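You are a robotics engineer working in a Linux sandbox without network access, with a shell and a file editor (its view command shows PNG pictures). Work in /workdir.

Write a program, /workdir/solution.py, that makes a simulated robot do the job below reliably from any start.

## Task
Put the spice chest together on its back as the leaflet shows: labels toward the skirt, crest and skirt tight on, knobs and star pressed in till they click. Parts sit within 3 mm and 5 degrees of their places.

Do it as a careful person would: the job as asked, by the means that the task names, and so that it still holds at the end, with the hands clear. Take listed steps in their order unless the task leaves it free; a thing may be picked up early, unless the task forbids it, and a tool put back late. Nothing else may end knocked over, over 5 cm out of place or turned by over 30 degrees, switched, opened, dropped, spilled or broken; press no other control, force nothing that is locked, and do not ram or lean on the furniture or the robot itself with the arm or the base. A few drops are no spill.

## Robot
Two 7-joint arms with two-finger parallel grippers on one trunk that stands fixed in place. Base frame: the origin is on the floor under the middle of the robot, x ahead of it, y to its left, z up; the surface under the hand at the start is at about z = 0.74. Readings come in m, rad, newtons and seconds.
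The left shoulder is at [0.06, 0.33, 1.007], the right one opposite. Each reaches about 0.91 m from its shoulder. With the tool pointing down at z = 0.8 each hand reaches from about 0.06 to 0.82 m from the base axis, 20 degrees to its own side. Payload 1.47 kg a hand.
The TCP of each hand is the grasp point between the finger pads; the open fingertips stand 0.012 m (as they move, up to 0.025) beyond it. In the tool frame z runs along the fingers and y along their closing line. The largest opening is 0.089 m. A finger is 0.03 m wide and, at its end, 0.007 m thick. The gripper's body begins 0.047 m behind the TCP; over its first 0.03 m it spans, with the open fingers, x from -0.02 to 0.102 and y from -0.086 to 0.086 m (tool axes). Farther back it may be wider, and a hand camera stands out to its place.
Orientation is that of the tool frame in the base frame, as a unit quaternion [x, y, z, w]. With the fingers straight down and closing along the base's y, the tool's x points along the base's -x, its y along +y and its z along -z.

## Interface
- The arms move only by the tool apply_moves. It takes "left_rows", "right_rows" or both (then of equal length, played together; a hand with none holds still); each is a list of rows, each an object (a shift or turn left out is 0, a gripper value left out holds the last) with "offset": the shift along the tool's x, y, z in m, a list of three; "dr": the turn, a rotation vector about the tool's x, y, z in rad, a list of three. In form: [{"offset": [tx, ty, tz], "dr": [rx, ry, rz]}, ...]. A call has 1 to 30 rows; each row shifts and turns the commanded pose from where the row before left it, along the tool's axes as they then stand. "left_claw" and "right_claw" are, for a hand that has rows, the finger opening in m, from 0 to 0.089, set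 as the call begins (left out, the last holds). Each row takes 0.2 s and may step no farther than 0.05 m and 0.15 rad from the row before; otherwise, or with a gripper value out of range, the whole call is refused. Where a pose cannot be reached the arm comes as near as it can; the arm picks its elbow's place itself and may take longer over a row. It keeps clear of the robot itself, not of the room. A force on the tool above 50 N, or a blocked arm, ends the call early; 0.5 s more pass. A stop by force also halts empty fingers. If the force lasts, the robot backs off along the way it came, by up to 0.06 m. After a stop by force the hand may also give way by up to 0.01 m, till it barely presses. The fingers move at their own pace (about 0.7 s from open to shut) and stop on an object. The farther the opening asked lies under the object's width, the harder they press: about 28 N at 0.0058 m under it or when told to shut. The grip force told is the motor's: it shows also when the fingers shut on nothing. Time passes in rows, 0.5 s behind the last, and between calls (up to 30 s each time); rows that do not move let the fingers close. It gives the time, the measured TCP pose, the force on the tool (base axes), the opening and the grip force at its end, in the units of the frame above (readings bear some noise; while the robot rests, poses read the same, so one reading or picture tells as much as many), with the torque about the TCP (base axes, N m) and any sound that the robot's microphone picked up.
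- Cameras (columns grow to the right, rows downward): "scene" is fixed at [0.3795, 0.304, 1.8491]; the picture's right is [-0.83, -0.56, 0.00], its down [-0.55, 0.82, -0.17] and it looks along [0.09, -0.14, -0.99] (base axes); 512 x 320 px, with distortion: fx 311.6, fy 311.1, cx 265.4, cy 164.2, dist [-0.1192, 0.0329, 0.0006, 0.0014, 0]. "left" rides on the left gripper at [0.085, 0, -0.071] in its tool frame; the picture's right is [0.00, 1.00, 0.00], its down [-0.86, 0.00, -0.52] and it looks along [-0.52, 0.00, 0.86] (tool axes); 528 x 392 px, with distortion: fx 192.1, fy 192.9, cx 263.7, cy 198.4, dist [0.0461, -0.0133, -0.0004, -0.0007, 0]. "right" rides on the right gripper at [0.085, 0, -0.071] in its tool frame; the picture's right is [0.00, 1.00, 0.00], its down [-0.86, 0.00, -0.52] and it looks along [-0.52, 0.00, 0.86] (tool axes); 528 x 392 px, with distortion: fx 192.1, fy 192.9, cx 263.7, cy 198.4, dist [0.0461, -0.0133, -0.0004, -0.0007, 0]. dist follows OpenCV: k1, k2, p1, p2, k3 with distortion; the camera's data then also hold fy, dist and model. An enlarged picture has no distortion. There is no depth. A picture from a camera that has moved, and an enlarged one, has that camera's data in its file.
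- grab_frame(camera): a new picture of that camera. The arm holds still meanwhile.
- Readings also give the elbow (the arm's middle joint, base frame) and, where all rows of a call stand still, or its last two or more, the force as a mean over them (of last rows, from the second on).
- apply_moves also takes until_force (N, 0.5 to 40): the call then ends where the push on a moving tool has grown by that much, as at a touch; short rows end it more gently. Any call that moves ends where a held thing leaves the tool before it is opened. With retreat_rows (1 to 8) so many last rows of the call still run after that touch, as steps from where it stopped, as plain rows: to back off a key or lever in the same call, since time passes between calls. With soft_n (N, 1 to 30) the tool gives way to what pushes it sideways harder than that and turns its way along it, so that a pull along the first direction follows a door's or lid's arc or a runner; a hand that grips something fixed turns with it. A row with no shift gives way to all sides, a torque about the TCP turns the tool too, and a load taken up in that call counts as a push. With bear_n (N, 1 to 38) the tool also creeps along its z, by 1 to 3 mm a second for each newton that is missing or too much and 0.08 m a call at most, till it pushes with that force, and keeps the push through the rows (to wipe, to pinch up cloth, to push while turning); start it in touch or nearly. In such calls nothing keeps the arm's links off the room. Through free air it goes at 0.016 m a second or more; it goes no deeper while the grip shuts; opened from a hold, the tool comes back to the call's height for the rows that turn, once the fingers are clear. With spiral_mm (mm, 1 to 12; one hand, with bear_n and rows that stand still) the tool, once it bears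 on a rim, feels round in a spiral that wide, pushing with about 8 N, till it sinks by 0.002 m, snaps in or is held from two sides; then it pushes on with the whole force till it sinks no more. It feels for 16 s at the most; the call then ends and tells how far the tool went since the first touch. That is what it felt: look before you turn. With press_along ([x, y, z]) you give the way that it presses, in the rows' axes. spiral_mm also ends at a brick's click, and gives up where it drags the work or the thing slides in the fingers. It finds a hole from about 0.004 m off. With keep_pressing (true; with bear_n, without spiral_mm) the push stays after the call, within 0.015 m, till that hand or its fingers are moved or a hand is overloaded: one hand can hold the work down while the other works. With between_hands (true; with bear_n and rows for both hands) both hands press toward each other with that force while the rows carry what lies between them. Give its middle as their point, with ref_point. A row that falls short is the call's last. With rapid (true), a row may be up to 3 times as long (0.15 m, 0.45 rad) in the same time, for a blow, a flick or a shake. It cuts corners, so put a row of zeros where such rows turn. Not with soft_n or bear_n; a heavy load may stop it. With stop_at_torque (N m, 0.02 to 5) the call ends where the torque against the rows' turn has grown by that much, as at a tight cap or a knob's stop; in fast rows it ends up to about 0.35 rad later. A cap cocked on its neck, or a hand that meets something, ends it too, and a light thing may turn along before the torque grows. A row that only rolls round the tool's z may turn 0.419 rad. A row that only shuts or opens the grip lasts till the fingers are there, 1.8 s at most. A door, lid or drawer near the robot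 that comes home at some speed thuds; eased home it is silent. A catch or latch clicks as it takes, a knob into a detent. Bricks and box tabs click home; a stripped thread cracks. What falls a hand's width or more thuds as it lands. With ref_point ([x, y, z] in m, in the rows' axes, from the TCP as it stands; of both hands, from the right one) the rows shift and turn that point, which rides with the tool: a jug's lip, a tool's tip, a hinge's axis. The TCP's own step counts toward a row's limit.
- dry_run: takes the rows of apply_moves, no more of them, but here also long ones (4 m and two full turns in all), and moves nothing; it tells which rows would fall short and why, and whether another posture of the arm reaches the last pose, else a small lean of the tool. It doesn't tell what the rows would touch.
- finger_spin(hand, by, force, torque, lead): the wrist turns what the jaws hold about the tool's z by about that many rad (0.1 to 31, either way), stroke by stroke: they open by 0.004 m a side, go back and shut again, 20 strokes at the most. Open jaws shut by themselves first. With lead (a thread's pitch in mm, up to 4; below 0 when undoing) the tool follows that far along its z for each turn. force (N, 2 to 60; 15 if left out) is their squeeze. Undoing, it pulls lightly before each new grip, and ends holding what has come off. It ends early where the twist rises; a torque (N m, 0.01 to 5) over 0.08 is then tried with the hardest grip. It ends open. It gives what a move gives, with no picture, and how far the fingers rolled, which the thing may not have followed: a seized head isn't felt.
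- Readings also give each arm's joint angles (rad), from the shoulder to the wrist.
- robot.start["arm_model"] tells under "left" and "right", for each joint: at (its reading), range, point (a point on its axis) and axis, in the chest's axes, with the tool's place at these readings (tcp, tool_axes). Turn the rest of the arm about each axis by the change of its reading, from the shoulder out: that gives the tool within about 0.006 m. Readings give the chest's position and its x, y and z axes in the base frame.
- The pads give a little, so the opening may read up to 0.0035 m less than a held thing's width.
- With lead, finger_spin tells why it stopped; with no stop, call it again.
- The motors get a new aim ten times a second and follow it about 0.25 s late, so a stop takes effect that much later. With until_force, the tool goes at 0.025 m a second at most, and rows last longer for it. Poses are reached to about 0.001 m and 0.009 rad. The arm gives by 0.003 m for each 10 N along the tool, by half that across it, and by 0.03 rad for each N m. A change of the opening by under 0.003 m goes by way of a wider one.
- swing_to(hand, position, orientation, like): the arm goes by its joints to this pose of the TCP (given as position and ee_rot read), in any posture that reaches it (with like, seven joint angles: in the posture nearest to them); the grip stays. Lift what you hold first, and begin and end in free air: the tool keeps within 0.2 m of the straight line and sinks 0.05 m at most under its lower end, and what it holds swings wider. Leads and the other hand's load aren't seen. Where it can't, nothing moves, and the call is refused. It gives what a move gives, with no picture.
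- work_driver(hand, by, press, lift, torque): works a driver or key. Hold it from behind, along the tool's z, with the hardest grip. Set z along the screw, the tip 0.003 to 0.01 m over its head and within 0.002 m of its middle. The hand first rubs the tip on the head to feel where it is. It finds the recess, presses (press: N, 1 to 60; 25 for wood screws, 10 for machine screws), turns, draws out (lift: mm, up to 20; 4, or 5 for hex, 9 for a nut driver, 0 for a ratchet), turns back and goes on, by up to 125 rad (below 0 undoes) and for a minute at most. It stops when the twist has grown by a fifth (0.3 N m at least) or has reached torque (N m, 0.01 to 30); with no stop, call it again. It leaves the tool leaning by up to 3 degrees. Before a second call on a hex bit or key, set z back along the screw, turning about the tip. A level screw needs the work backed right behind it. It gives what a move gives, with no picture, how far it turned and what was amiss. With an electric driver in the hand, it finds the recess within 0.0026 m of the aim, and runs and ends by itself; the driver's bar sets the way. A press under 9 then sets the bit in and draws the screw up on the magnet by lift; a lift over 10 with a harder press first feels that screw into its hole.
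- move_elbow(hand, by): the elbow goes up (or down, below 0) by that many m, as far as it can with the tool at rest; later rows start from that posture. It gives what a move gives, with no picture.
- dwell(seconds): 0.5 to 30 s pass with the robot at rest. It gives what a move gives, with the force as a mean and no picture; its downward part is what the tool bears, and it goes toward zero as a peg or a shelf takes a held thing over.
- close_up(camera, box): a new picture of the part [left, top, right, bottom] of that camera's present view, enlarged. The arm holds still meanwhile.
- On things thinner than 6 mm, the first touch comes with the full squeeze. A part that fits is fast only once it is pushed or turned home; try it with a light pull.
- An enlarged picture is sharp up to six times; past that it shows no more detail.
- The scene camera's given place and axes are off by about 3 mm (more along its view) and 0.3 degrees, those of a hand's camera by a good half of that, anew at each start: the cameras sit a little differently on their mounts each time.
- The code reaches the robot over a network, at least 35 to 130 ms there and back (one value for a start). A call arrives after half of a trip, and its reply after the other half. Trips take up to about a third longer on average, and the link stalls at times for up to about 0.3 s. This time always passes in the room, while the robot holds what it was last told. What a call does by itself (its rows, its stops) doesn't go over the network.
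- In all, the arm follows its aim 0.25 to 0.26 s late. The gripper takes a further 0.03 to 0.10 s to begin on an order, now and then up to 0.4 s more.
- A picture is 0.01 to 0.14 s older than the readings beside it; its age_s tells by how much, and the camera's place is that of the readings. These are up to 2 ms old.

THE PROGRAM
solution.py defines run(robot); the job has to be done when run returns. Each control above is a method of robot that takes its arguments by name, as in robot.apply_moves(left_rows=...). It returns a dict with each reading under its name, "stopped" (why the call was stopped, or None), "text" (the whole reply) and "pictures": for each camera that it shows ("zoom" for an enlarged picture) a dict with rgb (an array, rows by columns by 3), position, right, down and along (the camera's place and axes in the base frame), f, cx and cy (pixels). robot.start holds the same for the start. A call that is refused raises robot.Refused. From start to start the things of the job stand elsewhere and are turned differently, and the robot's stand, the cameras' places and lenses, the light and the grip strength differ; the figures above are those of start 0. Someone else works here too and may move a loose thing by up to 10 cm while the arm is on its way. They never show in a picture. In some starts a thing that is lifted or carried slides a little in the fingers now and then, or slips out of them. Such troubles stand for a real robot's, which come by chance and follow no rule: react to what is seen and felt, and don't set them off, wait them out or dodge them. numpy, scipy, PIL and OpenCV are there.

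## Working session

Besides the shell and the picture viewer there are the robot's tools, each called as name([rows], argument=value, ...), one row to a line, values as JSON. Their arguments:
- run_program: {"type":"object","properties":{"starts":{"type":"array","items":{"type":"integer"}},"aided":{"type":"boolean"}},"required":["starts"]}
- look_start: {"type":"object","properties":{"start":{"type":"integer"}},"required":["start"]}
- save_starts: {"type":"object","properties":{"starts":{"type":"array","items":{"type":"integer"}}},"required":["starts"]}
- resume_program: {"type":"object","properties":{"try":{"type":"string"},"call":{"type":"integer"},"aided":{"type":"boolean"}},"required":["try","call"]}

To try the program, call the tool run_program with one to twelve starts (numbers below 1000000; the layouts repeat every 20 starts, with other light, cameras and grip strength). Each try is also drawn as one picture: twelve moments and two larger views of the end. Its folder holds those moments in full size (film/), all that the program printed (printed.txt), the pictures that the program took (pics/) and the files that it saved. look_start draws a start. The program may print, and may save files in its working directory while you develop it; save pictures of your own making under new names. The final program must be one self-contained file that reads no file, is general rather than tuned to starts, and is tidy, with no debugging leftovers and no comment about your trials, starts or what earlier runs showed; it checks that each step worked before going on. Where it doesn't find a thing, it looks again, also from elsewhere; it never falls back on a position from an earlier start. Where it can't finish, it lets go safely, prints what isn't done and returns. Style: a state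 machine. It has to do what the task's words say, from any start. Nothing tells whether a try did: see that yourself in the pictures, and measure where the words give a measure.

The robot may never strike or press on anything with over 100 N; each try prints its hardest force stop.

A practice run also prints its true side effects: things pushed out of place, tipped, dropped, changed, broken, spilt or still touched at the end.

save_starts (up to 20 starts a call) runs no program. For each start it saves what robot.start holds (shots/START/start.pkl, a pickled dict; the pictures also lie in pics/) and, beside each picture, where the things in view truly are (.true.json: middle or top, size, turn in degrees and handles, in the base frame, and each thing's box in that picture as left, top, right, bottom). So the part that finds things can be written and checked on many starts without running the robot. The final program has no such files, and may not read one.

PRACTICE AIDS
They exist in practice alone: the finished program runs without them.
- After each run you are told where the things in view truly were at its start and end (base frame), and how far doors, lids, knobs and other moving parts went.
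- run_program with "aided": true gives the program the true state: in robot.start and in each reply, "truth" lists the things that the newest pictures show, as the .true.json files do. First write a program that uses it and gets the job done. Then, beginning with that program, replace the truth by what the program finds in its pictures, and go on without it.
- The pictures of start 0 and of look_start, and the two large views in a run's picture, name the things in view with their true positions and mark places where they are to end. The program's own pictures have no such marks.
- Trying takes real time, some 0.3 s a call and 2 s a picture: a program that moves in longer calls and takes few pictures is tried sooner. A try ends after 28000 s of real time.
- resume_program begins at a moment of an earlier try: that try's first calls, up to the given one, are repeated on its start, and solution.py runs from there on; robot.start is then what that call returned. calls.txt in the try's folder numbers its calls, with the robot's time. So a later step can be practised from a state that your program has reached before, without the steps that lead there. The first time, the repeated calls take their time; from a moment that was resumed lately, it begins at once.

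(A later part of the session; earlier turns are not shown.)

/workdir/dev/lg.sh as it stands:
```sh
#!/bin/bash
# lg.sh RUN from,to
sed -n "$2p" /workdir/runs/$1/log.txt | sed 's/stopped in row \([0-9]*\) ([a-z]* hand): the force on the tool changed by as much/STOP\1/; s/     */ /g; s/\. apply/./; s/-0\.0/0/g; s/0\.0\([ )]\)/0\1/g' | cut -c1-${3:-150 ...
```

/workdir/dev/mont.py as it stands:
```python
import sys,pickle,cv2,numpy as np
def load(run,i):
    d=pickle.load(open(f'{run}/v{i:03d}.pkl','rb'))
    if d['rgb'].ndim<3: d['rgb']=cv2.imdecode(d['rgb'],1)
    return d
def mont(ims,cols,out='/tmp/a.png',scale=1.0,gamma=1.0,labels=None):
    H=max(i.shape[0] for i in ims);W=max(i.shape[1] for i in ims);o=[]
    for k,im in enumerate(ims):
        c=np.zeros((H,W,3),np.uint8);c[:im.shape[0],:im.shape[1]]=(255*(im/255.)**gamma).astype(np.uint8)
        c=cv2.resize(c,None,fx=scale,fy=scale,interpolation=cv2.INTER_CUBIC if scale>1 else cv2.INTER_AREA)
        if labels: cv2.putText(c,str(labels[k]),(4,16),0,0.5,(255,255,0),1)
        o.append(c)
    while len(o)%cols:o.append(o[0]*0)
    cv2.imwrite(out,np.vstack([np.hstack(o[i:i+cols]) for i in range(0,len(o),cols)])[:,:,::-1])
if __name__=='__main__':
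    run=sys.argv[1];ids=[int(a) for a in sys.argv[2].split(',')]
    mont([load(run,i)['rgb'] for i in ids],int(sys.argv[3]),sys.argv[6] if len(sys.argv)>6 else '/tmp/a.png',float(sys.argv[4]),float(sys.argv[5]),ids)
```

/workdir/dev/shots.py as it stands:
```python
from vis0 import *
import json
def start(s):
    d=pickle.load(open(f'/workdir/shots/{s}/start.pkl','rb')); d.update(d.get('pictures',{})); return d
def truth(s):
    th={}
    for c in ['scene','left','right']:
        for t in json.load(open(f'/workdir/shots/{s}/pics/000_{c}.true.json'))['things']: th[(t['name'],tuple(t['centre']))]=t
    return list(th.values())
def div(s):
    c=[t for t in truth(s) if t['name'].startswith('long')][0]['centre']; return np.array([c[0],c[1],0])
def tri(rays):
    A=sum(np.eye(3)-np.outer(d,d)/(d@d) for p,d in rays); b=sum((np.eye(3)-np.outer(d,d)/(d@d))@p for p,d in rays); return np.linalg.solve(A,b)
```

```bash
cd /workdir && cat src/00_head.py src/10_geometry.py src/20_kinematics.py src/50_arm.py; cat dev/dbg.py dev/x_plan.py dev/x_drop.py dev/tail.py
```

```text
"""Assembles the spice chest on its back, in the order of the leaflet.

The program is a state machine (class Job). It surveys the table with the hand cameras, fits a
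model of every part to the pictures, and then places one part after the other. Each step looks
again before it grips and before it lets go, and is checked before the next one begins.

Units are metres, radians and newtons. A pose is a 4 x 4 matrix in the robot's base frame.
"""
import collections
import contextlib
import enum
import itertools
import re
from dataclasses import dataclass, field
from typing import NamedTuple

import cv2
import numpy as np
from scipy import ndimage
from scipy.optimize import least_squares
from scipy.spatial import ConvexHull
from scipy.spatial.transform import Rotation

MM = 0.001
DEG = np.pi / 180
TABLE = 0.74
X, Y, Z = np.eye(3)


# ---------------------------------------------------------------------------------------------
# Geometry
# ---------------------------------------------------------------------------------------------

def pose(position=(0, 0, 0), rotation=np.eye(3)):
    """Pose or poses from positions (..., 3) and rotation matrices (..., 3, 3)."""
    position, rotation = np.asarray(position, float), np.asarray(rotation, float)
    result = np.zeros(np.broadcast_shapes(position.shape[:-1], rotation.shape[:-2]) + (4, 4))
    result[..., :3, :3], result[..., :3, 3], result[..., 3, 3] = rotation, position, 1
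    return result


def shift(x=0.0, y=0.0, z=0.0):
    return pose(np.stack(np.broadcast_arrays(x, y, z), -1))


def turn(axis, angle):
    """Pose or poses that turn about a unit axis through the origin."""
    angle = np.asarray(angle, float)[..., None, None]
    cross = np.cross(np.eye(3), axis)
    return pose(rotation=np.eye(3) + np.sin(angle) * cross + (1 - np.cos(angle)) * cross @ cross)


def twist(vector):
    """Pose or poses from six numbers: a shift and a rotation vector."""
    vector = np.asarray(vector, float)
    rotation = Rotation.from_rotvec(vector[..., 3:].reshape(-1, 3)).as_matrix()
    return pose(vector[..., :3], rotation.reshape(vector.shape[:-1] + (3, 3)))


def untwist(frame):
    vector = Rotation.from_matrix(frame[..., :3, :3].reshape(-1, 3, 3)).as_rotvec()
    return np.concatenate([frame[..., :3, 3], vector.reshape(frame.shape[:-2] + (3,))], -1)


def inverse(frame):
    back = np.swapaxes(frame[..., :3, :3], -1, -2)
    return pose(-(back @ frame[..., :3, 3:])[..., 0], back)


def rotate(frame, vectors):
    return vectors @ np.swapaxes(frame[..., :3, :3], -1, -2)


def place(frame, points):
    """Points (n, 3) of a frame, or of many frames, in the frame's parent."""
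    return rotate(frame, points) + frame[..., None, :3, 3]


def product(*stacks):
    """All products of one pose from each stack, as one stack."""
    result = np.eye(4)[None]
    for stack in stacks:
        result = (result[:, None] @ np.reshape(stack, (1, -1, 4, 4))).reshape(-1, 4, 4)
    return result


def norm(vectors):
    return np.linalg.norm(vectors, axis=-1)


def unit(vectors):
    return vectors / np.maximum(norm(vectors), 1e-12)[..., None]


def wrap(angle):
    return (angle + np.pi) % (2 * np.pi) - np.pi


def round_the_clock(count):
    return turn(Z, np.arange(count) * 2 * np.pi / count)


def raised(frame, height):
    return shift(z=height) @ frame


def apart(a, b):
    """Distance and angle between poses."""
    trace = np.einsum('...ij,...ij->...', a[..., :3, :3], b[..., :3, :3])
    return norm(a[..., :3, 3] - b[..., :3, 3]), np.arccos(np.clip((trace - 1) / 2, -1, 1))


def lean(frame):
    """Angle between a frame's z axis and the vertical."""
    return np.arccos(np.clip(frame[..., 2, 2], -1, 1))


DOWN = turn(X, np.pi)


# ---------------------------------------------------------------------------------------------
# Kinematics
# ---------------------------------------------------------------------------------------------

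class Chain:
    """Forward and inverse kinematics of one arm, for stacks of postures or poses."""

    JOINT_MARGIN = 0.15
    WRIST_REACH, FULL_REACH = 0.638, 0.6475     # from shoulder to wrist: with a margin, and stretched out
    UNDER_WRIST = np.array([(x, y, -62) for x in range(-60, 61, 20) for y in range(-60, 61, 20) if np.hypot(x, y) < 65]) * MM

    def __init__(self, start, side):
        model = start['arm_model'][side]
        chest = pose(start['chest position'], np.transpose(start['chest axes']))
        self.at = np.array(model['at'])
        self.limits = np.array(model['range']).T
        self.points = place(chest, np.array(model['point']))
        self.axes = unit(rotate(chest, np.array(model['axis'])))
        axes = Rotation.from_matrix(np.transpose(model['tool_axes'])).as_matrix()
        self.tool = chest @ pose(model['tcp'], axes)
        self.shoulder = self.points[0]
        self.sense = np.sign(self.axes[0, 2])

    def forward(self, joints):
        """Tool poses, and the points and axes of all joints."""
        frame, points, axes = np.eye(4), [], []
        for i, (point, axis) in enumerate(zip(self.points, self.axes)):
            frame = frame @ pose(point) @ turn(axis, joints[..., i] - self.at[i]) @ pose(-point)
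            points.append(frame[..., :3, :3] @ point + frame[..., :3, 3])
            axes.append(frame[..., :3, :3] @ axis)
        return frame @ self.tool, np.stack(points, -2), np.stack(axes, -2)

    def under_wrist(self, joints):
        """Points on the underside of the wrist, which hangs low when the tool leans outward."""
        return self.forward(joints)[1][..., 5, None, :] + self.UNDER_WRIST

    def stretch(self, tools):
        """Rough distance from the shoulder to the wrist, as a share of what the arm can span."""
        along = tools[..., :3, 2]
        flange = tools[..., :3, 3] - 0.247 * along - self.shoulder
        forearm = unit(flange) - 0.35 * Z
        outward = unit(forearm - np.sum(forearm * along, -1, keepdims=True) * along)
        return norm(flange - 0.076 * outward) / self.WRIST_REACH

    def solve(self, tools, reach=WRIST_REACH):
        """Postures with the elbow up for a stack of tool poses, and which of them are good."""
        offset = tools[:, :3, 3] - self.shoulder
        azimuth = np.arctan2(offset[:, 1], offset[:, 0])
        side = tools[:, :3, 1]
        yaw = np.arctan2(side[:, 0], -side[:, 1])
        outward = np.sum(tools[:, :2, 2] * unit(offset[:, :2]), -1)
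        joints = np.zeros((len(tools), 7))
        joints[:, 0] = self.sense * azimuth
        joints[:, 3] = 1.2
        joints[:, 5] = 1.2 - 1.5 * np.arcsin(np.clip(outward, -1, 1))
        joints[:, 6] = -self.sense * wrap(yaw - azimuth)
        upright = np.array([0, 0, 0.5, 0, 0.15, 0, 0])
        for step in range(22):
            tool, points, axes = self.forward(joints)
            spin = untwist(tools @ inverse(tool))[:, 3:]
            error = np.concatenate([tools[:, :3, 3] - tool[:, :3, 3], 0.3 * spin], -1)
            rows = np.concatenate([np.cross(axes, tool[:, None, :3, 3] - points), 0.3 * axes], -1)
            columns = np.swapaxes(rows, 1, 2)
            pull = -upright * joints * (step < 16)
            wanted = error[..., None] - columns @ pull[..., None]
            change = pull + (rows @ np.linalg.solve(columns @ rows + 1e-4 * np.eye(6), wanted))[..., 0]
            joints += change / np.maximum(1, np.abs(change).max(-1, keepdims=True) / 0.4)
        joints[:, 6] = wrap(joints[:, 6])
        inside = (joints > self.limits[0] + self.JOINT_MARGIN) & (joints < self.limits[1] - self.JOINT_MARGIN)
        span = norm(points[:, 4] - self.shoulder)
        good = (inside.all(-1) & (norm(error) < 0.5 * MM) & (span < reach) & (span > 0.19)
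                & (np.abs(joints[:, 2]) < 0.9) & (np.abs(joints[:, 4]) < 1.9))
        return joints, good


# ---------------------------------------------------------------------------------------------
# The robot
# ---------------------------------------------------------------------------------------------

class Setback(Exception):
    """A step didn't go as it should; the state machine takes stock and tries again."""


class Arm:
    """One arm: its latest readings, the pose that it was last told to take, and its plain moves."""

    WIDEST = 0.089
    ROW_TIME = 0.2

    def __init__(self, rig, side, start):
        self.rig, self.side = rig, side
        self.chain = Chain(start, side)
        self.lens = Lens()
        self.load = self.hold = None
        self.read(start)
        self.aim = self.tool
        self.mounts = [inverse(self.tool) @ View(start['pictures'][side], self.lens).given]
        self.mount = self.mounts[0]

    def read(self, reply):
        side = self.side
        self.tool = pose(reply[side + '_position'], Rotation.from_quat(reply[side + '_ee_rot']).as_matrix())
        self.joints = np.array(reply[side + '_joint angles'])
        self.width = reply[side + '_grip_width']
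        self.force = np.array(reply[side + '_ft_force'])
        self.torque = np.array(reply[side + '_torque'])
        self.carry_along()

    def carry_along(self):
        if self.load:
            self.load.put(self.tool @ inverse(self.hold.tool))

    def take(self, thing, hold):
        """Notes what is held now, and how; with None, that nothing is."""
        if self.load:
            self.load.held = False
        self.load, self.hold = thing, hold
        if thing:
            thing.held = True
            self.carry_along()

    def feels(self, width):
        """Whether the fingers have closed on something that wide."""
        return max(width - 4.5 * MM, 2 * MM) < self.width < width + 3.5 * MM

    def reachable(self, target):
        """The target, leaned outward and drawn in no more than the arm needs, and the posture for it."""
        outward = unit((target[:3, 3] - self.chain.shoulder) * (1, 1, 0))
        steps = np.arange(24)
        tried = (pose(target[:3, 3] - np.outer(np.maximum(steps - 9, 0) * 0.012, outward))
                 @ turn(np.cross(outward, Z), np.minimum(steps, 9) * 1.5 * DEG) @ pose(rotation=target[:3, :3]))
        joints, good = self.chain.solve(tried)
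        if not good.any():
            return target, joints[0]
        return tried[good.argmax()], joints[good.argmax()]

    def line(self, targets, speed, turning=0.6):
        """The poses, one for each row, on the straight way to the target, or from target to target."""
        path = self.aim[None]
        for target in np.reshape(targets, (-1, 4, 4)):
            step = untwist(inverse(path[-1]) @ target)
            count = max(1, int(np.ceil(max(norm(step[:3]) / speed, norm(step[3:]) / turning) / self.ROW_TIME)))
            path = np.r_[path, path[-1] @ twist(np.outer(np.arange(1, count + 1) / count, step))]
        return path[1:]

    def play(self, path, claw=None, **options):
        """Goes through the poses. Tells why it was stopped, if it was."""
        if claw is not None:
            options[self.side + '_claw'] = float(np.clip(claw, 0, self.WIDEST))
        for first in range(0, len(path), 30):
            poses = np.concatenate([[self.aim], path[first:first + 30]])
            steps = untwist(inverse(poses[:-1]) @ poses[1:]).round(7)
            rows = [{'offset': step[:3].tolist(), 'dr': step[3:].tolist()} for step in steps]
            reply = self.rig.call('apply_moves', **{self.side + '_rows': rows}, **options)
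            self.aim = self.tool if reply['stopped'] or 'out of reach' in reply['text'] else poses[-1]
            distance, angle = apart(self.aim, poses[-1])
            if reply['stopped'] or distance > 5 * MM or angle > 0.04:
                return reply['stopped'] or 'out of reach'
        return None

    def glide(self, target, speed=0.15, claw=None):
        """Goes straight through free air."""
        stopped = self.play(self.line(target, speed), claw)
        if stopped:
            raise Setback(f'the {self.side} arm was stopped: {stopped}')

    def feel(self, target, force, speed=0.025, claw=None):
        """Goes straight and slowly till it meets that force. Tells whether it was stopped."""
        return bool(self.play(self.line(target, speed, 0.3), claw, until_force=force))

    def rise(self, height):
        self.glide(self.reachable(raised(self.aim, height))[0])

    def rock(self, axes, size, descent):
        """Goes down a little while it sways across and along, so that an edge finds its way past a rim."""
        share = np.arange(1, 25) / 24
        sway = np.c_[0.6 * size * np.sin(8 * np.pi * share), size * np.sin(6 * np.pi * share), 0 * share] @ axes.T
        return bool(self.play(pose(sway - np.outer(share, descent * Z)) @ self.aim, until_force=18))

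    def grip(self, width):
        self.play(self.aim[None], claw=width)

    def swing(self, target, joints):
        """Goes by the joints. Tells whether the robot took the order."""
        orientation = Rotation.from_matrix(target[:3, :3]).as_quat()
        try:
            reply = self.rig.call('swing_to', hand=self.side, position=target[:3, 3].tolist(),
                                  orientation=orientation.tolist(), like=joints.tolist())
        except self.rig.robot.Refused:
            return False
        self.aim = self.tool if reply['stopped'] else target
        if reply['stopped']:
            raise Setback(f'the {self.side} arm was stopped: {reply["stopped"]}')
        return True

    def sweep(self, target, joints):
        """Goes the way of a swing, but by rows and gently, as far as the arm follows them."""
        path = self.chain.forward(np.linspace(self.joints, joints, 12)[1:-1])[0]
        stopped = self.play(self.line([*path, target], 0.2))
        if stopped not in (None, 'out of reach'):
            raise Setback(f'the {self.side} arm was stopped: {stopped}')

    def view(self, picture):
        """A view from a picture of this hand's camera, whose place tells the tool's pose more finely."""
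        view = View(picture, self.lens)
        if len(self.mounts) < 30:
            self.mounts.append(inverse(self.tool) @ view.given)
            self.mount = self.mounts[0] @ twist(untwist(inverse(self.mounts[0]) @ np.array(self.mounts)).mean(0))
        self.tool = view.given @ inverse(self.mount)
        self.carry_along()
        view.hands = [(Hand.at(arm.width), arm.tool) for arm in self.rig.arms]
        view.loads = {arm.load: arm.load.frame for arm in self.rig.arms if arm.load}
        return view

    def look(self, points=None):
        """A new view; enlarged round the points, if that is worth while."""
        if points is not None:
            whole = View(self.rig.start['pictures'][self.side], self.lens)
            whole.given = self.tool @ self.mount
            pixels, inside = whole.project(np.reshape(points, (-1, 3)))
            if inside.any():
                pixels = np.clip(pixels, 0, whole.size)
                half = max(np.max((np.ptp(pixels, axis=0) / 2 + 8) / whole.size), 0.13) * whole.size
                if half[0] < 0.42 * whole.size[0]:
                    middle = np.clip((pixels.min(0) + pixels.max(0)) / 2, half, whole.size - half)
                    corners = np.r_[middle - half, middle + half].round().astype(int).tolist()
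                    return self.view(self.rig.robot.close_up(camera=self.side, box=corners)['pictures']['zoom'])
        return self.view(self.rig.robot.grab_frame(camera=self.side)['pictures'][self.side])


class Rig:
    """The robot with its two arms."""

    def __init__(self, robot):
        self.robot, self.start = robot, robot.start
        self.sounds, self.active = [], None
        self.arms = self.left, self.right = [Arm(self, side, robot.start) for side in ('left', 'right')]

    def call(self, control, **arguments):
        reply = getattr(self.robot, control)(**arguments)
        for arm in self.arms:
            arm.read(reply)
        for line in reply['text'].splitlines():
            if line.startswith('heard'):
                self.sounds += re.findall(r'snap|click|pop', line)
        return reply

    @property
    def holder(self):
        return next((arm for arm in self.arms if arm.load), None)

    @property
    def lookers(self):
        """The arms that may go and look: a hand that holds something is not sent aside for the other."""
        return [self.holder] if self.holder else self.arms

    def other(self, arm):
        return self.right if arm is self.left else self.left
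# ---- development instrumentation (not part of the final program)
import pickle as _pk, time as _tm
_LOG=open('log.txt','w'); _T0=_tm.time(); _N=[0,0.0,0]; _J=[None]; _NOW=['']; _TRUTH=[None]
def _f(x):
    if isinstance(x,np.ndarray): return '('+' '.join(f'{v:.1f}' for v in x.ravel())+')'
    return f'{x:.2f}' if isinstance(x,(float,np.floating)) else str(x)
def log(*a): print(f'[{_N[1]:4.0f} c{_N[2]}]',*map(_f,a),file=_LOG,flush=True)
def _show(T): return None if T is None else np.r_[T[:3,3]*1000,np.arctan2(T[1,0],T[0,0])/DEG,lean(T)/DEG]
def _delta(A,B): return untwist(inverse(A)@B)*np.r_[[1000]*3,[1/DEG]*3]
_call=Rig.call
def _logged(self,control,**k):
    try: r=_call(self,control,**k)
    except self.robot.Refused as e: log('    REFUSED',control,str(e)[:200]); raise
    _N[1]=r['time']; _N[2]+=1
    extra=[l for l in r['text'].split('\n') if l.strip() and not l.startswith(('time','left_','right_','chest','left joints','right joints'))]
    h='left' if 'left_rows' in k or k.get('hand')=='left' else 'right'
    if r['stopped'] or extra or 'until_force' in k or k.get(h+'_claw')==0:
        a=getattr(self,h); st=_J[0].stance
        log('    .',control[:5],h[0],len(k.get(h+'_rows',[])),(r['stopped'] or '')[:70],[e[:110] for e in extra if not r['stopped'] or r['stopped'] not in e] or '','F',a.force,'T',a.torque*10,'w',a.width*1000,
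            'off',(a.tool[:3,3]-st.tool[:3,3])*1000 if _NOW[0] not in('press','push') and st and (st.spot.host is None or st.spot.host.frame is not None) else a.tool[:3,3]*1000)
    return r
Rig.call=_logged
def _state():
    S=_J[0].scene; return [(t.local,t.host and S.things.index(t.host),t.held) for t in S.things]
_view=Arm.view
def _saved(self,picture):
    v=_view(self,picture); _N[0]+=1; _N[2]+=1; v.id=_N[0]
    d=dict(picture); d['rgb']=cv2.imencode('.png',picture['rgb'])[1]; d['cam']=self.side; d['truth']=_TRUTH[0]; d['time']=_N[1]; d['lens']=(self.lens.error,self.lens.table); d['things']=_state()
    d['state']={a.side+k:x for a in self.rig.arms for k,x in (('_grip_width',a.width),('_position',a.tool[:3,3]),('_ee_rot',Rotation.from_matrix(a.tool[:3,:3]).as_quat()))}
    _pk.dump(d,open(f'v{_N[0]:03d}.pkl','wb')); return v
Arm.view=_saved
_refit=Scene.refit; _track=Scene.track; _IN=[0]
def _fitlog(tag,thing,views,f):
    if len(views)<3 or not(f and f.good): log('    '+tag,thing.name,'v',views[-1].id,*(('ok' if f.good else 'BAD',f.outline,f.colour,_delta(thing.frame,f.frame)) if f else ('UNSEEN',)))
def _refit_logged(self,thing,views,frame=None,**k):
    f=_refit(self,thing,views,frame,**k)
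    if frame is None and not _IN[0]: _fitlog('fit',thing,views,f)
    return f
def _track_logged(self,thing,views,least=0.06):
    _IN[0]=1; f=_track(self,thing,views,least); _IN[0]=0
    if least<.1 or f and (not f.good or apart(f.frame,thing.frame)[0]>.002): _fitlog('trk',thing,views,f)
    return f
Scene.refit=_refit_logged; Scene.track=_track_logged
_inhand=Scene.fit_in_hand
def _inhand_logged(self,thing,view,tool):
    f=_inhand(self,thing,view,tool); log('    hand',thing.name,'v',view.id,'ok' if f.good else 'BAD',f.outline,f.colour,_delta(thing.frame,f.frame),'lean',lean(f.frame)/DEG); return f
Scene.fit_in_hand=_inhand_logged
_ident=Scene.identify
def _ident_logged(self,thing,views):
    a=thing.frame; r=_ident(self,thing,views)
    if r and (apart(a,thing.frame)[0]>.004 or apart(a,thing.frame)[1]>.15): log('    now',thing.name,_show(thing.frame))
    return r
Scene.identify=_ident_logged
_review=Scene.review
def _review_logged(self,views,region=EVERYWHERE):
    a=[t.local for t in self.things]; _review(self,views,region)
    for t,b in zip(self.things,a):
        if _J[0].surveys and t.host is None and (b is None or t.local is None or apart(b,t.local)[0]>.004): log('    found',t.name,_show(t.local))
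Scene.review=_review_logged
_hunt=Scene.hunt_lost
def _hunt_logged(self,views,region=EVERYWHERE,but=()):
    a=[t for t in self.things if t.host is None and t.local is None and t not in but]; _hunt(self,views,region,but)
    if len(a)>6: log('    first hunt; missing',[t.name for t in a if t.local is None],'tipped',[(t.name,round(lean(t.local)/DEG)) for t in a if t.local is not None and lean(t.local)>.2])
Scene.hunt_lost=_hunt_logged
_swing=Arm.swing
def _swing_logged(self,target,joints):
    if self.load: log('    loaded swing',joints-self.joints,np.array(apart(self.aim,target))*[1000,57])
    return _swing(self,target,joints)
Arm.swing=_swing_logged
_note=Job.note
def _note_logged(self,setback,state):
    log('SETBACK',self.part and self.part.name,':',setback); self.setbacks[self.part]+=1
    return state if self.setbacks[self.part]<=_PATIENCE and _N[1]<_LIMIT else State.STOP
Job.note=_note_logged; _PATIENCE=6; _LIMIT=1500; _WALL=3000
def _wrap(name):
    f=getattr(Job,name)
    def g(self):
        _J[0]=self; _NOW[0]=name; st=self.stance; t0=_tm.process_time()
        if name in('approach','carry','hand_over','level','press','push','search','survey','inspect','recover','stop'): log(name.upper(),self.part and self.part.name)
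        if name in('grip','place'): log(name.upper(),self.part.name,st.arm.side[0],'tool',_show(st.tool@DOWN),'lift',st.lift*1000,'open',st.opening*1000,'cost',st.cost,st.spot.host.name if st.spot.host else 'table','GOAL'*(st.spot in self.goals))
        if name!='stop' and (_tm.time()-_T0>_WALL or _N[1]>_LIMIT): log('SETBACK out of time'); return State.STOP
        try: return f(self)
        finally:
            if _tm.process_time()-t0>6: log('    cpu',name,_tm.process_time()-t0)
            if name in('push','inspect') and self.scene.case.frame is not None: log('    gaps',*[self.board_offset(b)*[1000,1000,57] for b in self.scene.boards if self.lined_up(b)])
            if name=='survey': _pk.dump({'frames':[t.local for t in self.scene.things],'bare':self.scene.bare,'unknown':self.scene.unknown},open(f'scene{self.surveys}.pkl','wb'))
    setattr(Job,name,g)
for _s in State: _wrap(_s.name.lower())
class _Spy:
    """records the truth of aided runs beside the views"""
    def __init__(s,r): s._r=r; s.start=r.start; s.Refused=r.Refused; _pk.dump({k:v for k,v in r.start.items()},open('start.pkl','wb'))
    def __getattr__(s,n):
        f=getattr(s._r,n)
        def g(**k):
            r=f(**k)
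            if 'truth' in r and r.get('pictures'): _TRUTH[0]=r['truth']
            return r
        return g
PLAN=[(40,('long',.1)),(41,('long',.3)),(42,('long',.5)),(43,('long',.75)),(44,('long',1)),(45,('short',.05)),(46,('short',.3)),(47,('short',.55)),(49,('short',.9)),(48,('long',-.012)),(58,('short',-.012)),(50,('short',.15))]
# ---- practice hook: lets a part go during its first carry, ends the try once that part is in
import os as _os
_S=int(_os.getcwd().split('start')[-1]); _DROPPED=[]
_PLAN={_k:_v for _k,_v in PLAN}
_carry=Job.carry
def _carry_drop(self):
    name,u=_PLAN[_S]; arm=self.rig.holder
    if not _DROPPED and name in self.part.name and self.plan() and (self.stance.spot in self.goals):
        _DROPPED.append(self.part); a,b=raised(arm.aim,.05),raised(self.hover(),.01)
        if u<0:
            log('HOOK pivot'); self.pilot.travel(arm,self.hover()); off=self.part.frame[:3,0]*(.05 if 'short' in name else .09)+self.part.frame[:3,1]*.012
            T=pose(off*.25)@self.stance.tool; arm.glide(raised(T,.075)); arm.glide(raised(T,.056+u),.02); arm.glide(raised(T,.085)); return State.CARRY
        T=a@twist(untwist(inverse(a)@b)*u); T[2,3]=max(a[2,3],b[2,3])
        self.pilot.travel(arm,T); arm.grip(arm.width+.02); arm.grip(0); log('HOOK drop at',_show(self.part.frame)); raise Setback('hook')
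    return _carry(self)
Job.carry=_carry_drop
_choose=Job.choose
def _choose_end(self):
    if _DROPPED and (_DROPPED[0] in self.done): log('HOOK recovered'); return State.STOP
    return _choose(self)
Job.choose=_choose_end
_run=run
def run(robot):
    import traceback
    try: _run(_Spy(robot))
    except Exception: log('CRASH',traceback.format_exc()); print('CRASH, see log')
    log('cpu',_tm.process_time(),'wall',_tm.time()-_T0)
```

```bash
cd /workdir && dev/lg.sh 021_start41 36,80 220; cat dev/rp.py; cat dev/vt.py
```

```text
[ 143 c66] SETBACK long divider : it has slipped out of the fingers
[ 143 c66] SEARCH long divider
[ 148 c70] found long divider None
[ 148 c70] fit long divider v 20 BAD 0.39 -0.92 (0 0.4 0.5 0.5 0.1 -0.1)
[ 148 c70] SURVEY long divider
[ 189 c97] found long divider None
[ 189 c97] fit long divider v 31 BAD 0.41 -0.97 (0.3 -0.3 0.2 -0.1 -0.6 -0.3)
[ 189 c97] cpu survey 15.34
[ 189 c97] SETBACK None : the case or the long divider is not to be seen
[ 189 c97] SURVEY None
[ 248 c125] found long divider None
[ 248 c125] cpu survey 13.86
[ 248 c125] SETBACK None : the case or the long divider is not to be seen
[ 248 c125] SURVEY None
[ 306 c155] found long divider None
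[ 306 c155] cpu survey 14.35
[ 306 c155] SETBACK None : the case or the long divider is not to be seen
[ 306 c155] SURVEY None
[ 372 c184] found long divider (957.4 442.8 743.0 54.3 90)
[ 372 c184] cpu survey 14.54
[ 372 c184] SETBACK long divider : there is no way to move it
[ 372 c184] SEARCH long divider
[ 393 c188] SETBACK long divider : no hand gets there
[ 393 c188] RECOVER long divider
[ 394 c189] SEARCH long divider
[ 396 c191] SETBACK long divider : no hand gets there
[ 396 c191] RECOVER long divider
[ 397 c192] SEARCH long divider
[ 399 c194] SETBACK long divider : no hand gets there
[ 399 c194] RECOVER long divider
[ 400 c195] SEARCH long divider
[ 401 c197] SETBACK long divider : no hand gets there
[ 401 c197] STOP long divider
[ 405 c199] cpu 98.80 wall 422.03
"""job(run, view id): a Job with the scene as believed at that view"""
import os; os.environ['OMP_NUM_THREADS']='1'
from vt import *
import lib
class R:
    class Refused(Exception): pass
def job(run,ids,done=()):
    S,V=replay(run,ids); r=R(); r.start=pickle.load(open(glob.glob(f'/workdir/runs/{run}')[0]+'/start.pkl','rb'))
    old=lib.Scene; lib.Scene=lambda: S; J=Job(r); lib.Scene=old
    for t in S.things:
        if t.host is not None and t.root in (S.case,S.crest): J.done.add(t)
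    for b in S.boards:
        if J.lined_up(b) and J.board_offset(b)[1]<.003: J.done.add(b)
    return J,S,V
def st(s): return s and (s.arm.side,show(s.tool@DOWN),'lift',round(s.lift*1000),'cost',round(s.cost,2))
from lib import *
import pickle,time,glob,cv2
from mont import load,mont
from shots import start,truth,div
HB={}
def hand_body(w):
    k=round(w,3)
    if k not in HB: HB[k]=Body(finger_solids(k)+palm_solids())
    return HB[k]
def views_of(run,ids,lens):
    V=[]
    for i in ids:
        d=load(run,i); s=d['state']; rb=[(hand_body(s[h+'_grip_width']),pose(s[h+'_position'],Rotation.from_quat(s[h+'_ee_rot']).as_matrix())) for h in ('left','right')]
        v=View(d,lens[d['cam']]); v.hands=rb; v.truth=d.get('truth'); v.id=i; v.cam=d['cam']; V.append(v)
    return V
def draw(im,view,shape,frame,others=(),col=(255,0,0),k=1):
    p=Sight(view,list(others)).edge_profiles(shape,frame,.002)
    if p is None: return im
    uv,ins=view.project(p.points)
    for (u,v),o in zip(uv,p.outline): cv2.circle(im,(int((u*k+(k-1)/2)*16),int((v*k+(k-1)/2)*16)),14,col if o else (0,255,255),-1,cv2.LINE_AA,4)
    return im
def big(view,k=1,gamma=0.7):
    im=(255*(view.rgb/255.)**gamma).astype(np.uint8)
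    return cv2.resize(im,None,fx=k,fy=k,interpolation=cv2.INTER_CUBIC)
PAINT=np.array([(90,140,190),(20,20,20),(220,160,80),(255,0,0),(255,255,0),(0,200,0),(0,0,255),(255,240,200),(120,60,20),(255,255,255),(255,0,255)],np.uint8)
def classes(view):
    a=AGREEMENT[view.bins()][...,:-1]; c=a.argmax(-1); c[a.max(-1)<0.2]=len(PAINT)-1; return PAINT[c]
def learn(lens,V):
    for h in lens:
        for tol in (0.15,0.08,0.05):
            lens[h].table=np.median(np.concatenate([v.table_tones(lens[h].table,tol) for v in V if v.cam==h]),0)
CREST=[(0,55.5),(5,55),(10,53.7),(20,49),(40,35),(50,29),(60,25),(68,24),(80,26.3),(102.6,31.2)]
SKIRT=[(0,32.7),(5,31.3),(15,24.5),(20,22),(27,21),(40,22.3),(60,26.5),(80,32),(92,34.3),(102.6,35)]
def true_pose(t):
    n=t['name']; T=shift(t['centre'][0],t['centre'][1],TABLE)@turn(Z,t['yaw']*DEG)
    if 'divider' in n: T=raised(T,.008)
    if 'crest' in n: T=T@shift(y=-.0228)
    if 'skirt' in n: T=T@shift(y=-.0125)
    return T

def run_dir(n): return {0:'/workdir/runs/013_start0',14:'/workdir/runs/008_start14'}.get(n,f'/workdir/runs/014_start{n}')
def survey(run):
    import os
    lens={'left':Lens(),'right':Lens()}; V=views_of(run,range(1,11),lens)
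    f=run+'/lens.pkl'
    if os.path.exists(f):
        for h,(e,t) in pickle.load(open(f,'rb')).items(): lens[h].error,lens[h].table=e,t
    else:
        for h in lens: calibrate(lens[h],[v for v in V if v.cam==h])
        pickle.dump({h:(l.error,l.table) for h,l in lens.items()},open(f,'wb'))
    return V,lens
def show(T): return np.r_[T[:3,3]*1000,np.arctan2(T[1,0],T[0,0])/DEG,lean(T)/DEG].round(1).tolist()

def plan_view(S,marks=()):
    """top view: x up, y left"""
    H=S.heights(); im=np.full(H.shape+(3,),40,np.uint8); im[S.bare]=(110,130,150)
    im[...,0]=np.where(S.unknown>TABLE+.01,np.clip(60+(S.unknown-TABLE)*600,0,255),im[...,0])
    m=H>TABLE; im[m]=cv2.applyColorMap(np.uint8(np.clip((H-TABLE)/.09*255,0,255)),cv2.COLORMAP_JET)[m][:,::-1]
    for sh in ((.06,.33),(.06,-.33)):
        r,c=Relief.cells(np.array(sh)); cv2.circle(im,(int(c),int(r)),360,(255,255,255),1)
    for p in marks:
        r,c=Relief.cells(np.array(p)); cv2.circle(im,(int(c),int(r)),3,(255,0,255),-1)
    return np.ascontiguousarray(im[60:500,130:790][::-1,::-1])

def replay(run,ids):
    """Scene as believed at the last of these views, and the views"""
    run=glob.glob(f'/workdir/runs/{run}')[0] if not run.startswith('/') else run
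    S=Scene(); d=pickle.load(open(run+'/scene1.pkl','rb')); S.bare,S.unknown=d['bare'],d['unknown']; S.off_table=Relief.inside(Relief.inside(~S.bare)>.03)
    V=[]
    for i in ids:
        d=load(run,i); v=View(d,Lens(*d['lens'])); s=d['state']; v.id=i; v.truth=d['truth']
        v.tools={h:pose(s[h+'_position'],Rotation.from_quat(s[h+'_ee_rot']).as_matrix()) for h in('left','right')}; v.tool=v.tools[d['cam']]
        v.hands=[(Hand.at(s[h+'_grip_width']),v.tools[h]) for h in('left','right')]; V.append(v)
        v.loads={t:l for t,(l,h,held) in zip(S.things,d['things']) if held}
    for t,(l,h,held) in zip(S.things,d['things']): t.put(l,None if h is None else S.things[h]); t.held=held
    return S,V
def overlay(S,v,k=1,only=None,gamma=.7):
    im=big(v,k,gamma)
    for t in only or [t for t in S.things if t.host is None and t.frame is not None]:
        p=S.sights(t,[v])[0].edge_profiles(t.shape,t.frame,.002)
        if p is not None:
            for (u,w),o in zip(v.project(p.points)[0],p.outline): cv2.circle(im,(int((u*k+(k-1)/2)*16),int((w*k+(k-1)/2)*16)),12,(255,0,0) if o else (0,255,255),-1,cv2.LINE_AA,4)
    return im
```

```bash
cd /workdir && dev/lg.sh 021_start48 20,120 200
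```

```text
[ 106 c44] fit knob v 16 ok 0.90 0.33 (-0.2 0 0.2 -0.2 -0.8 0)
[ 106 c44] APPROACH knob
[ 112 c48] trk knob v 17 ok 0.95 0.94 (-0.6 -0.6 0 0 0 -0.1)
[ 112 c48] GRIP knob l tool (571.9 211.2 777.9 61.3 15.0) lift 0.00 open 34.10 cost 20.13 table 
[ 116 c49] . l 9   F (-0.3 0.1 0) T (-0.2 0.3 0.1) w 34.10 off (0.5 -0.1 0.8)
[ 118 c50] . l 1   F (0.3 -0.2 0.6) T (0 -0.1 -0.3) w 19.20 off (0.5 0 0.7)
[ 119 c51] CARRY knob
[ 125 c55] hand knob v 18 ok 0.94 0.32 (0.2 0 0.4 0 -0.3 0) lean 0.45
[ 125 c56] trk peg board v 19 ok 0.94 0.91 (-0.2 0 0 0 0 0)
[ 125 c56] PLACE knob l tool (510.1 -192.5 787.8 0.1 14.7) lift 0.00 open 34.10 cost 20.03 peg board 
[ 128 c57] . l 7   F (0 -0.7 0.3) T (0.1 -0.5 0) w 19.20 off (0.4 -0.5 9.1)
[ 130 c58] . l 7 STOP5  F (-0.8 0 0.1) T (0.2 0 0) w 19.20 off (0.3 -0.6 7.4)
[ 135 c59] . l 24   F (0 1.8 0.1) T (0.3 0 0) w 19.20 off (0.3 -0.5 4.2)
[ 137 c60] . l 4   F (0 0.6 2.5) T (0 0.3 0.1) w 19.20 off (0.1 -0.3 0.2)
[ 137 c61] fit peg board v 20 ok 0.92 0.90 (-0.2 0.2 0 0 0 0)
[ 139 c64] trk peg board v 21 ok 0.93 0.91 (0.2 0.1 0 0 0 0)
[ 139 c64] fit knob v 21 ok 0.92 0.54 (-0.1 -0.1 -0.7 0.2 0 0)
[ 139 c64] APPROACH case
[ 145 c68] trk case v 22 ok 0.78 0.85 (0.3 0.3 -0.4 0 0 0.1)
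[ 145 c68] GRIP case l tool (627.0 151.8 794.3 -89.2 0) lift 0.00 open 29.80 cost 0.00 table 
[ 149 c69] . l 13   F (0.3 0.3 -0.6) T (0 0.2 -0.1) w 29.10 off (-0.3 0 -0.1)
[ 150 c70] . l 1   F (-0.7 0.2 0.4) T (-2.2 0.2 -0.5) w 14.70 off (-0.4 0.1 1.1)
[ 151 c71] CARRY case
[ 158 c75] hand case v 23 ok 0.80 0.74 (0.1 -0.3 -0.8 0.4 0.1 -0.1) lean 0.39
[ 158 c75] PLACE case l tool (588.1 125.8 796.4 0.1 0.4) lift 0.00 open 21.80 cost 0.00 table GOAL
[ 160 c76] . l 7   F (0 0.3 -0.9) T (-1.1 2.7 0) w 14.70 off (0.5 -0.4 -0.8)
[ 162 c79] trk case v 24 ok 0.77 0.86 (-1.0 0.3 -0.6 0 0 0.1)
[ 162 c79] APPROACH long divider
[ 167 c82] trk rack v 25 ok 0.80 0.63 (1.0 0.7 -0.3 0 0 -0.1)
[ 167 c82] fit long divider v 25 ok 0.85 0.89 (0 0 -0.1 0 0 0)
[ 167 c82] GRIP long divider l tool (800.8 381.8 798.1 91.2 15.7) lift 0.00 open 24.53 cost 1.62 table 
[ 170 c83] . l 13   F (0.1 -0.1 0) T (0.1 0.1 0) w 24.90 off (0.2 -0.6 0.5)
[ 172 c84] . l 1   F (-0.8 -0.2 0.8) T (0.2 0.6 -0.5) w 6.00 off (-0.1 -0.7 0.3)
[ 173 c85] HOOK pivot
[ 182 c90] CARRY long divider
[ 184 c92] hand long divider v 26 ok 0.73 0.80 (0.2 0.1 1.3 0 -0.1 0) lean 0.14
[ 184 c93] trk case v 27 ok 0.83 0.82 (-0.2 -0.3 0 0 0 0)
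[ 184 c93] PLACE long divider l tool (585.6 183.3 794.7 0 14.9) lift 0.00 open 13.00 cost 0.03 case GOAL
[ 186 c94] . l 7   F (-0.3 0.8 -1.1) T (-0.3 0.1 0) w 6.00 off (-0.1 -0.7 57.7)
[ 192 c95] . l 24   F (1.7 -0.2 -0.8) T (-0.5 -0.2 0.3) w 6.00 off (-0.6 -1.3 50.4)
[ 193 c96] . l 3   F (-0.2 0.4 3.2) T (-0.1 -3.0 0.6) w 6.00 off (-0.4 -1.8 46.4)
[ 193 c96] SETBACK long divider : one end is caught on the rim
[ 193 c96] RECOVER long divider
[ 194 c97] SEARCH long divider
[ 201 c100] loaded swing (0.6 -0.1 -0.7 0 0.3 0 -0.2) (0 0)
[ 203 c102] found knob None
[ 203 c102] CARRY long divider
[ 203 c102] LEVEL long divider
[ 209 c104] trk case v 30 ok 0.84 0.87 (0.6 0.3 0.1 0 0 0.1)
[ 213 c105] . l 21 stopped in row 18 (left hand): the force on the tool changed by as muc  F (0.3 -0.2 0) T (-0.2 0.4 0.2) w 6.00 off (6.9 -57.8 55.9)
[ 214 c106] CARRY long divider
[ 224 c111] hand long divider v 31 ok 0.86 0.77 (-0.5 0.3 -0.3 -0.1 0 0.1) lean 0.64
[ 224 c112] trk case v 32 ok 0.81 0.88 (-0.5 0 0 0 0 0)
[ 224 c112] PLACE long divider l tool (584.0 183.8 794.7 -0.2 14.3) lift 0.00 open 13.00 cost 0.02 case GOAL
[ 226 c113] . l 7   F (-0.3 0.3 -0.7) T (0.4 0 0) w 6.00 off (-1.6 0.6 58.4)
[ 232 c114] . l 24   F (0 0.4 3.9) T (-0.1 2.3 0.4) w 6.00 off (-1.2 1.9 52.7)
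[ 233 c115] . l 3 STOP3  F (-0.7 0.7 0.7) T (-0.2 0.8 0) w 6.00 off (-1.0 1.7 52.1)
[ 233 c116] fit case v 33 ok 0.82 0.79 (-0.1 0.9 0 0 0 -0.4)
[ 234 c117] . l 11 STOP3  F (0.1 -0.5 0.1) T (0.3 -0.1 0) w 6.00 off (-0.8 1.0 50)
[ 239 c118] . l 24   F (-0.5 -0.3 2.9) T (0 2.8 0.2) w 6.00 off (-2.4 -0.1 48.1)
[ 241 c119] . l 10 STOP4  F (0.1 -0.2 0) T (-0.2 -0.2 -0.3) w 6.00 off (-1.9 0.4 40.7)
[ 246 c120] . l 24   F (1.5 -1.1 -0.6) T (0 0.2 -0.1) w 6.00 off (-2.0 0.8 39.1)
[ 248 c121] . l 8 STOP5  F (-0.9 0.2 0.8) T (-0.1 -0.7 0) w 6.00 off (-1.1 0.4 27.3)
[ 253 c122] . l 24   F (1.8 -0.4 2.5) T (-0.1 2.2 0.5) w 6.00 off (-2.9 0.9 26.9)
[ 254 c123] . l 6 STOP4  F (-1.5 0.9 2.6) T (0.1 -1.2 0.4) w 6.00 off (-2.1 0.6 23.2)
[ 254 c123] SETBACK long divider : it does not go in
[ 254 c123] RECOVER long divider
[ 255 c124] SEARCH long divider
[ 262 c128] found knob None
[ 262 c128] CARRY long divider
[ 262 c128] LEVEL long divider
[ 268 c130] trk case v 36 ok 0.83 0.87 (0.3 0.3 0 0 0 -0.1)
[ 273 c131] . l 21 stopped in row 18 (left hand): the force on the tool changed by as muc  F (0.5 -0.1 0.6) T (-0.2 0.8 0.1) w 6.00 off (4.2 -57.3 54.6)
[ 274 c132] CARRY long divider
[ 283 c137] hand long divider v 37 ok 0.88 0.73 (1.2 -0.1 -0.2 0.1 0 -0.3) lean 0.13
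[ 283 c138] trk case v 38 ok 0.82 0.86 (-0.3 -0.5 0.1 0 0 0.1)
[ 283 c138] PLACE long divider l tool (585.6 184.7 793.4 -0.1 15.1) lift 0.00 open 13.00 cost 0.03 case GOAL
[ 286 c139] . l 7   F (-0.3 -0.1 0.1) T (-0.1 0.2 -0.2) w 6.00 off (-0.7 0.1 57.2)
[ 291 c140] . l 24   F (0.2 -0.5 -0.4) T (-0.1 0.1 0.5) w 6.00 off (-0.3 -0.8 49.5)
[ 292 c141] . l 3   F (-1.2 -1.8 0) T (-0.5 -0.1 -0.9) w 6.00 off (-1.3 -0.1 43.1)
[ 292 c142] fit case v 39 ok 0.80 0.73 (-0.2 -0.4 -0.3 0 0 0.3)
[ 295 c143] . l 9   F (2.5 0.3 1.6) T (0 0.9 -0.2) w 6.00 off (-1.6 0.3 -0.2)
[ 297 c146] trk case v 40 ok 0.80 0.73 (-0.2 0.1 0.1 0 0 0.3)
[ 297 c146] fit long divider v 40 ok 0.91 0.87 (0.3 1.2 3.5 1.1 -0.8 0)
[ 297 c146] PRESS long divider
[ 298 c147] . l 2   F (0.4 -0.4 0.4) T (-0.2 -0.2 -0.1) w 0.00 off (594.8 185.3 858.1)
[ 298 c148] trk case v 41 ok 0.82 0.78 (0 -0.3 0 0 0 0)
[ 300 c149] . l 4   F (0.4 -0.3 -0.7) T (0.3 0.1 0.2) w 0.00 off (593.7 184.4 839.5)
[ 302 c150] . l 11 STOP8  F (-0.5 -0.1 0.7) T (0.1 0.2 0.1) w 0.00 off (593.5 184.7 828.7)
[ 304 c151] . l 6 STOP4  F (0.1 0.8 1.0) T (0.3 0.5 -0.1) w 0.00 off (594.4 184.5 829.1)
[ 306 c154] trk case v 42 ok 0.81 0.72 (0.1 0.1 0 0 0 -0.1)
[ 306 c154] fit long divider v 42 ok 0.84 0.92 (0.6 0.2 3.0 0.2 -0.2 -0.1)
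[ 306 c154] HOOK recovered
[ 306 c154] STOP long divider
[ 308 c155] cpu 68.29 wall 357.44
```

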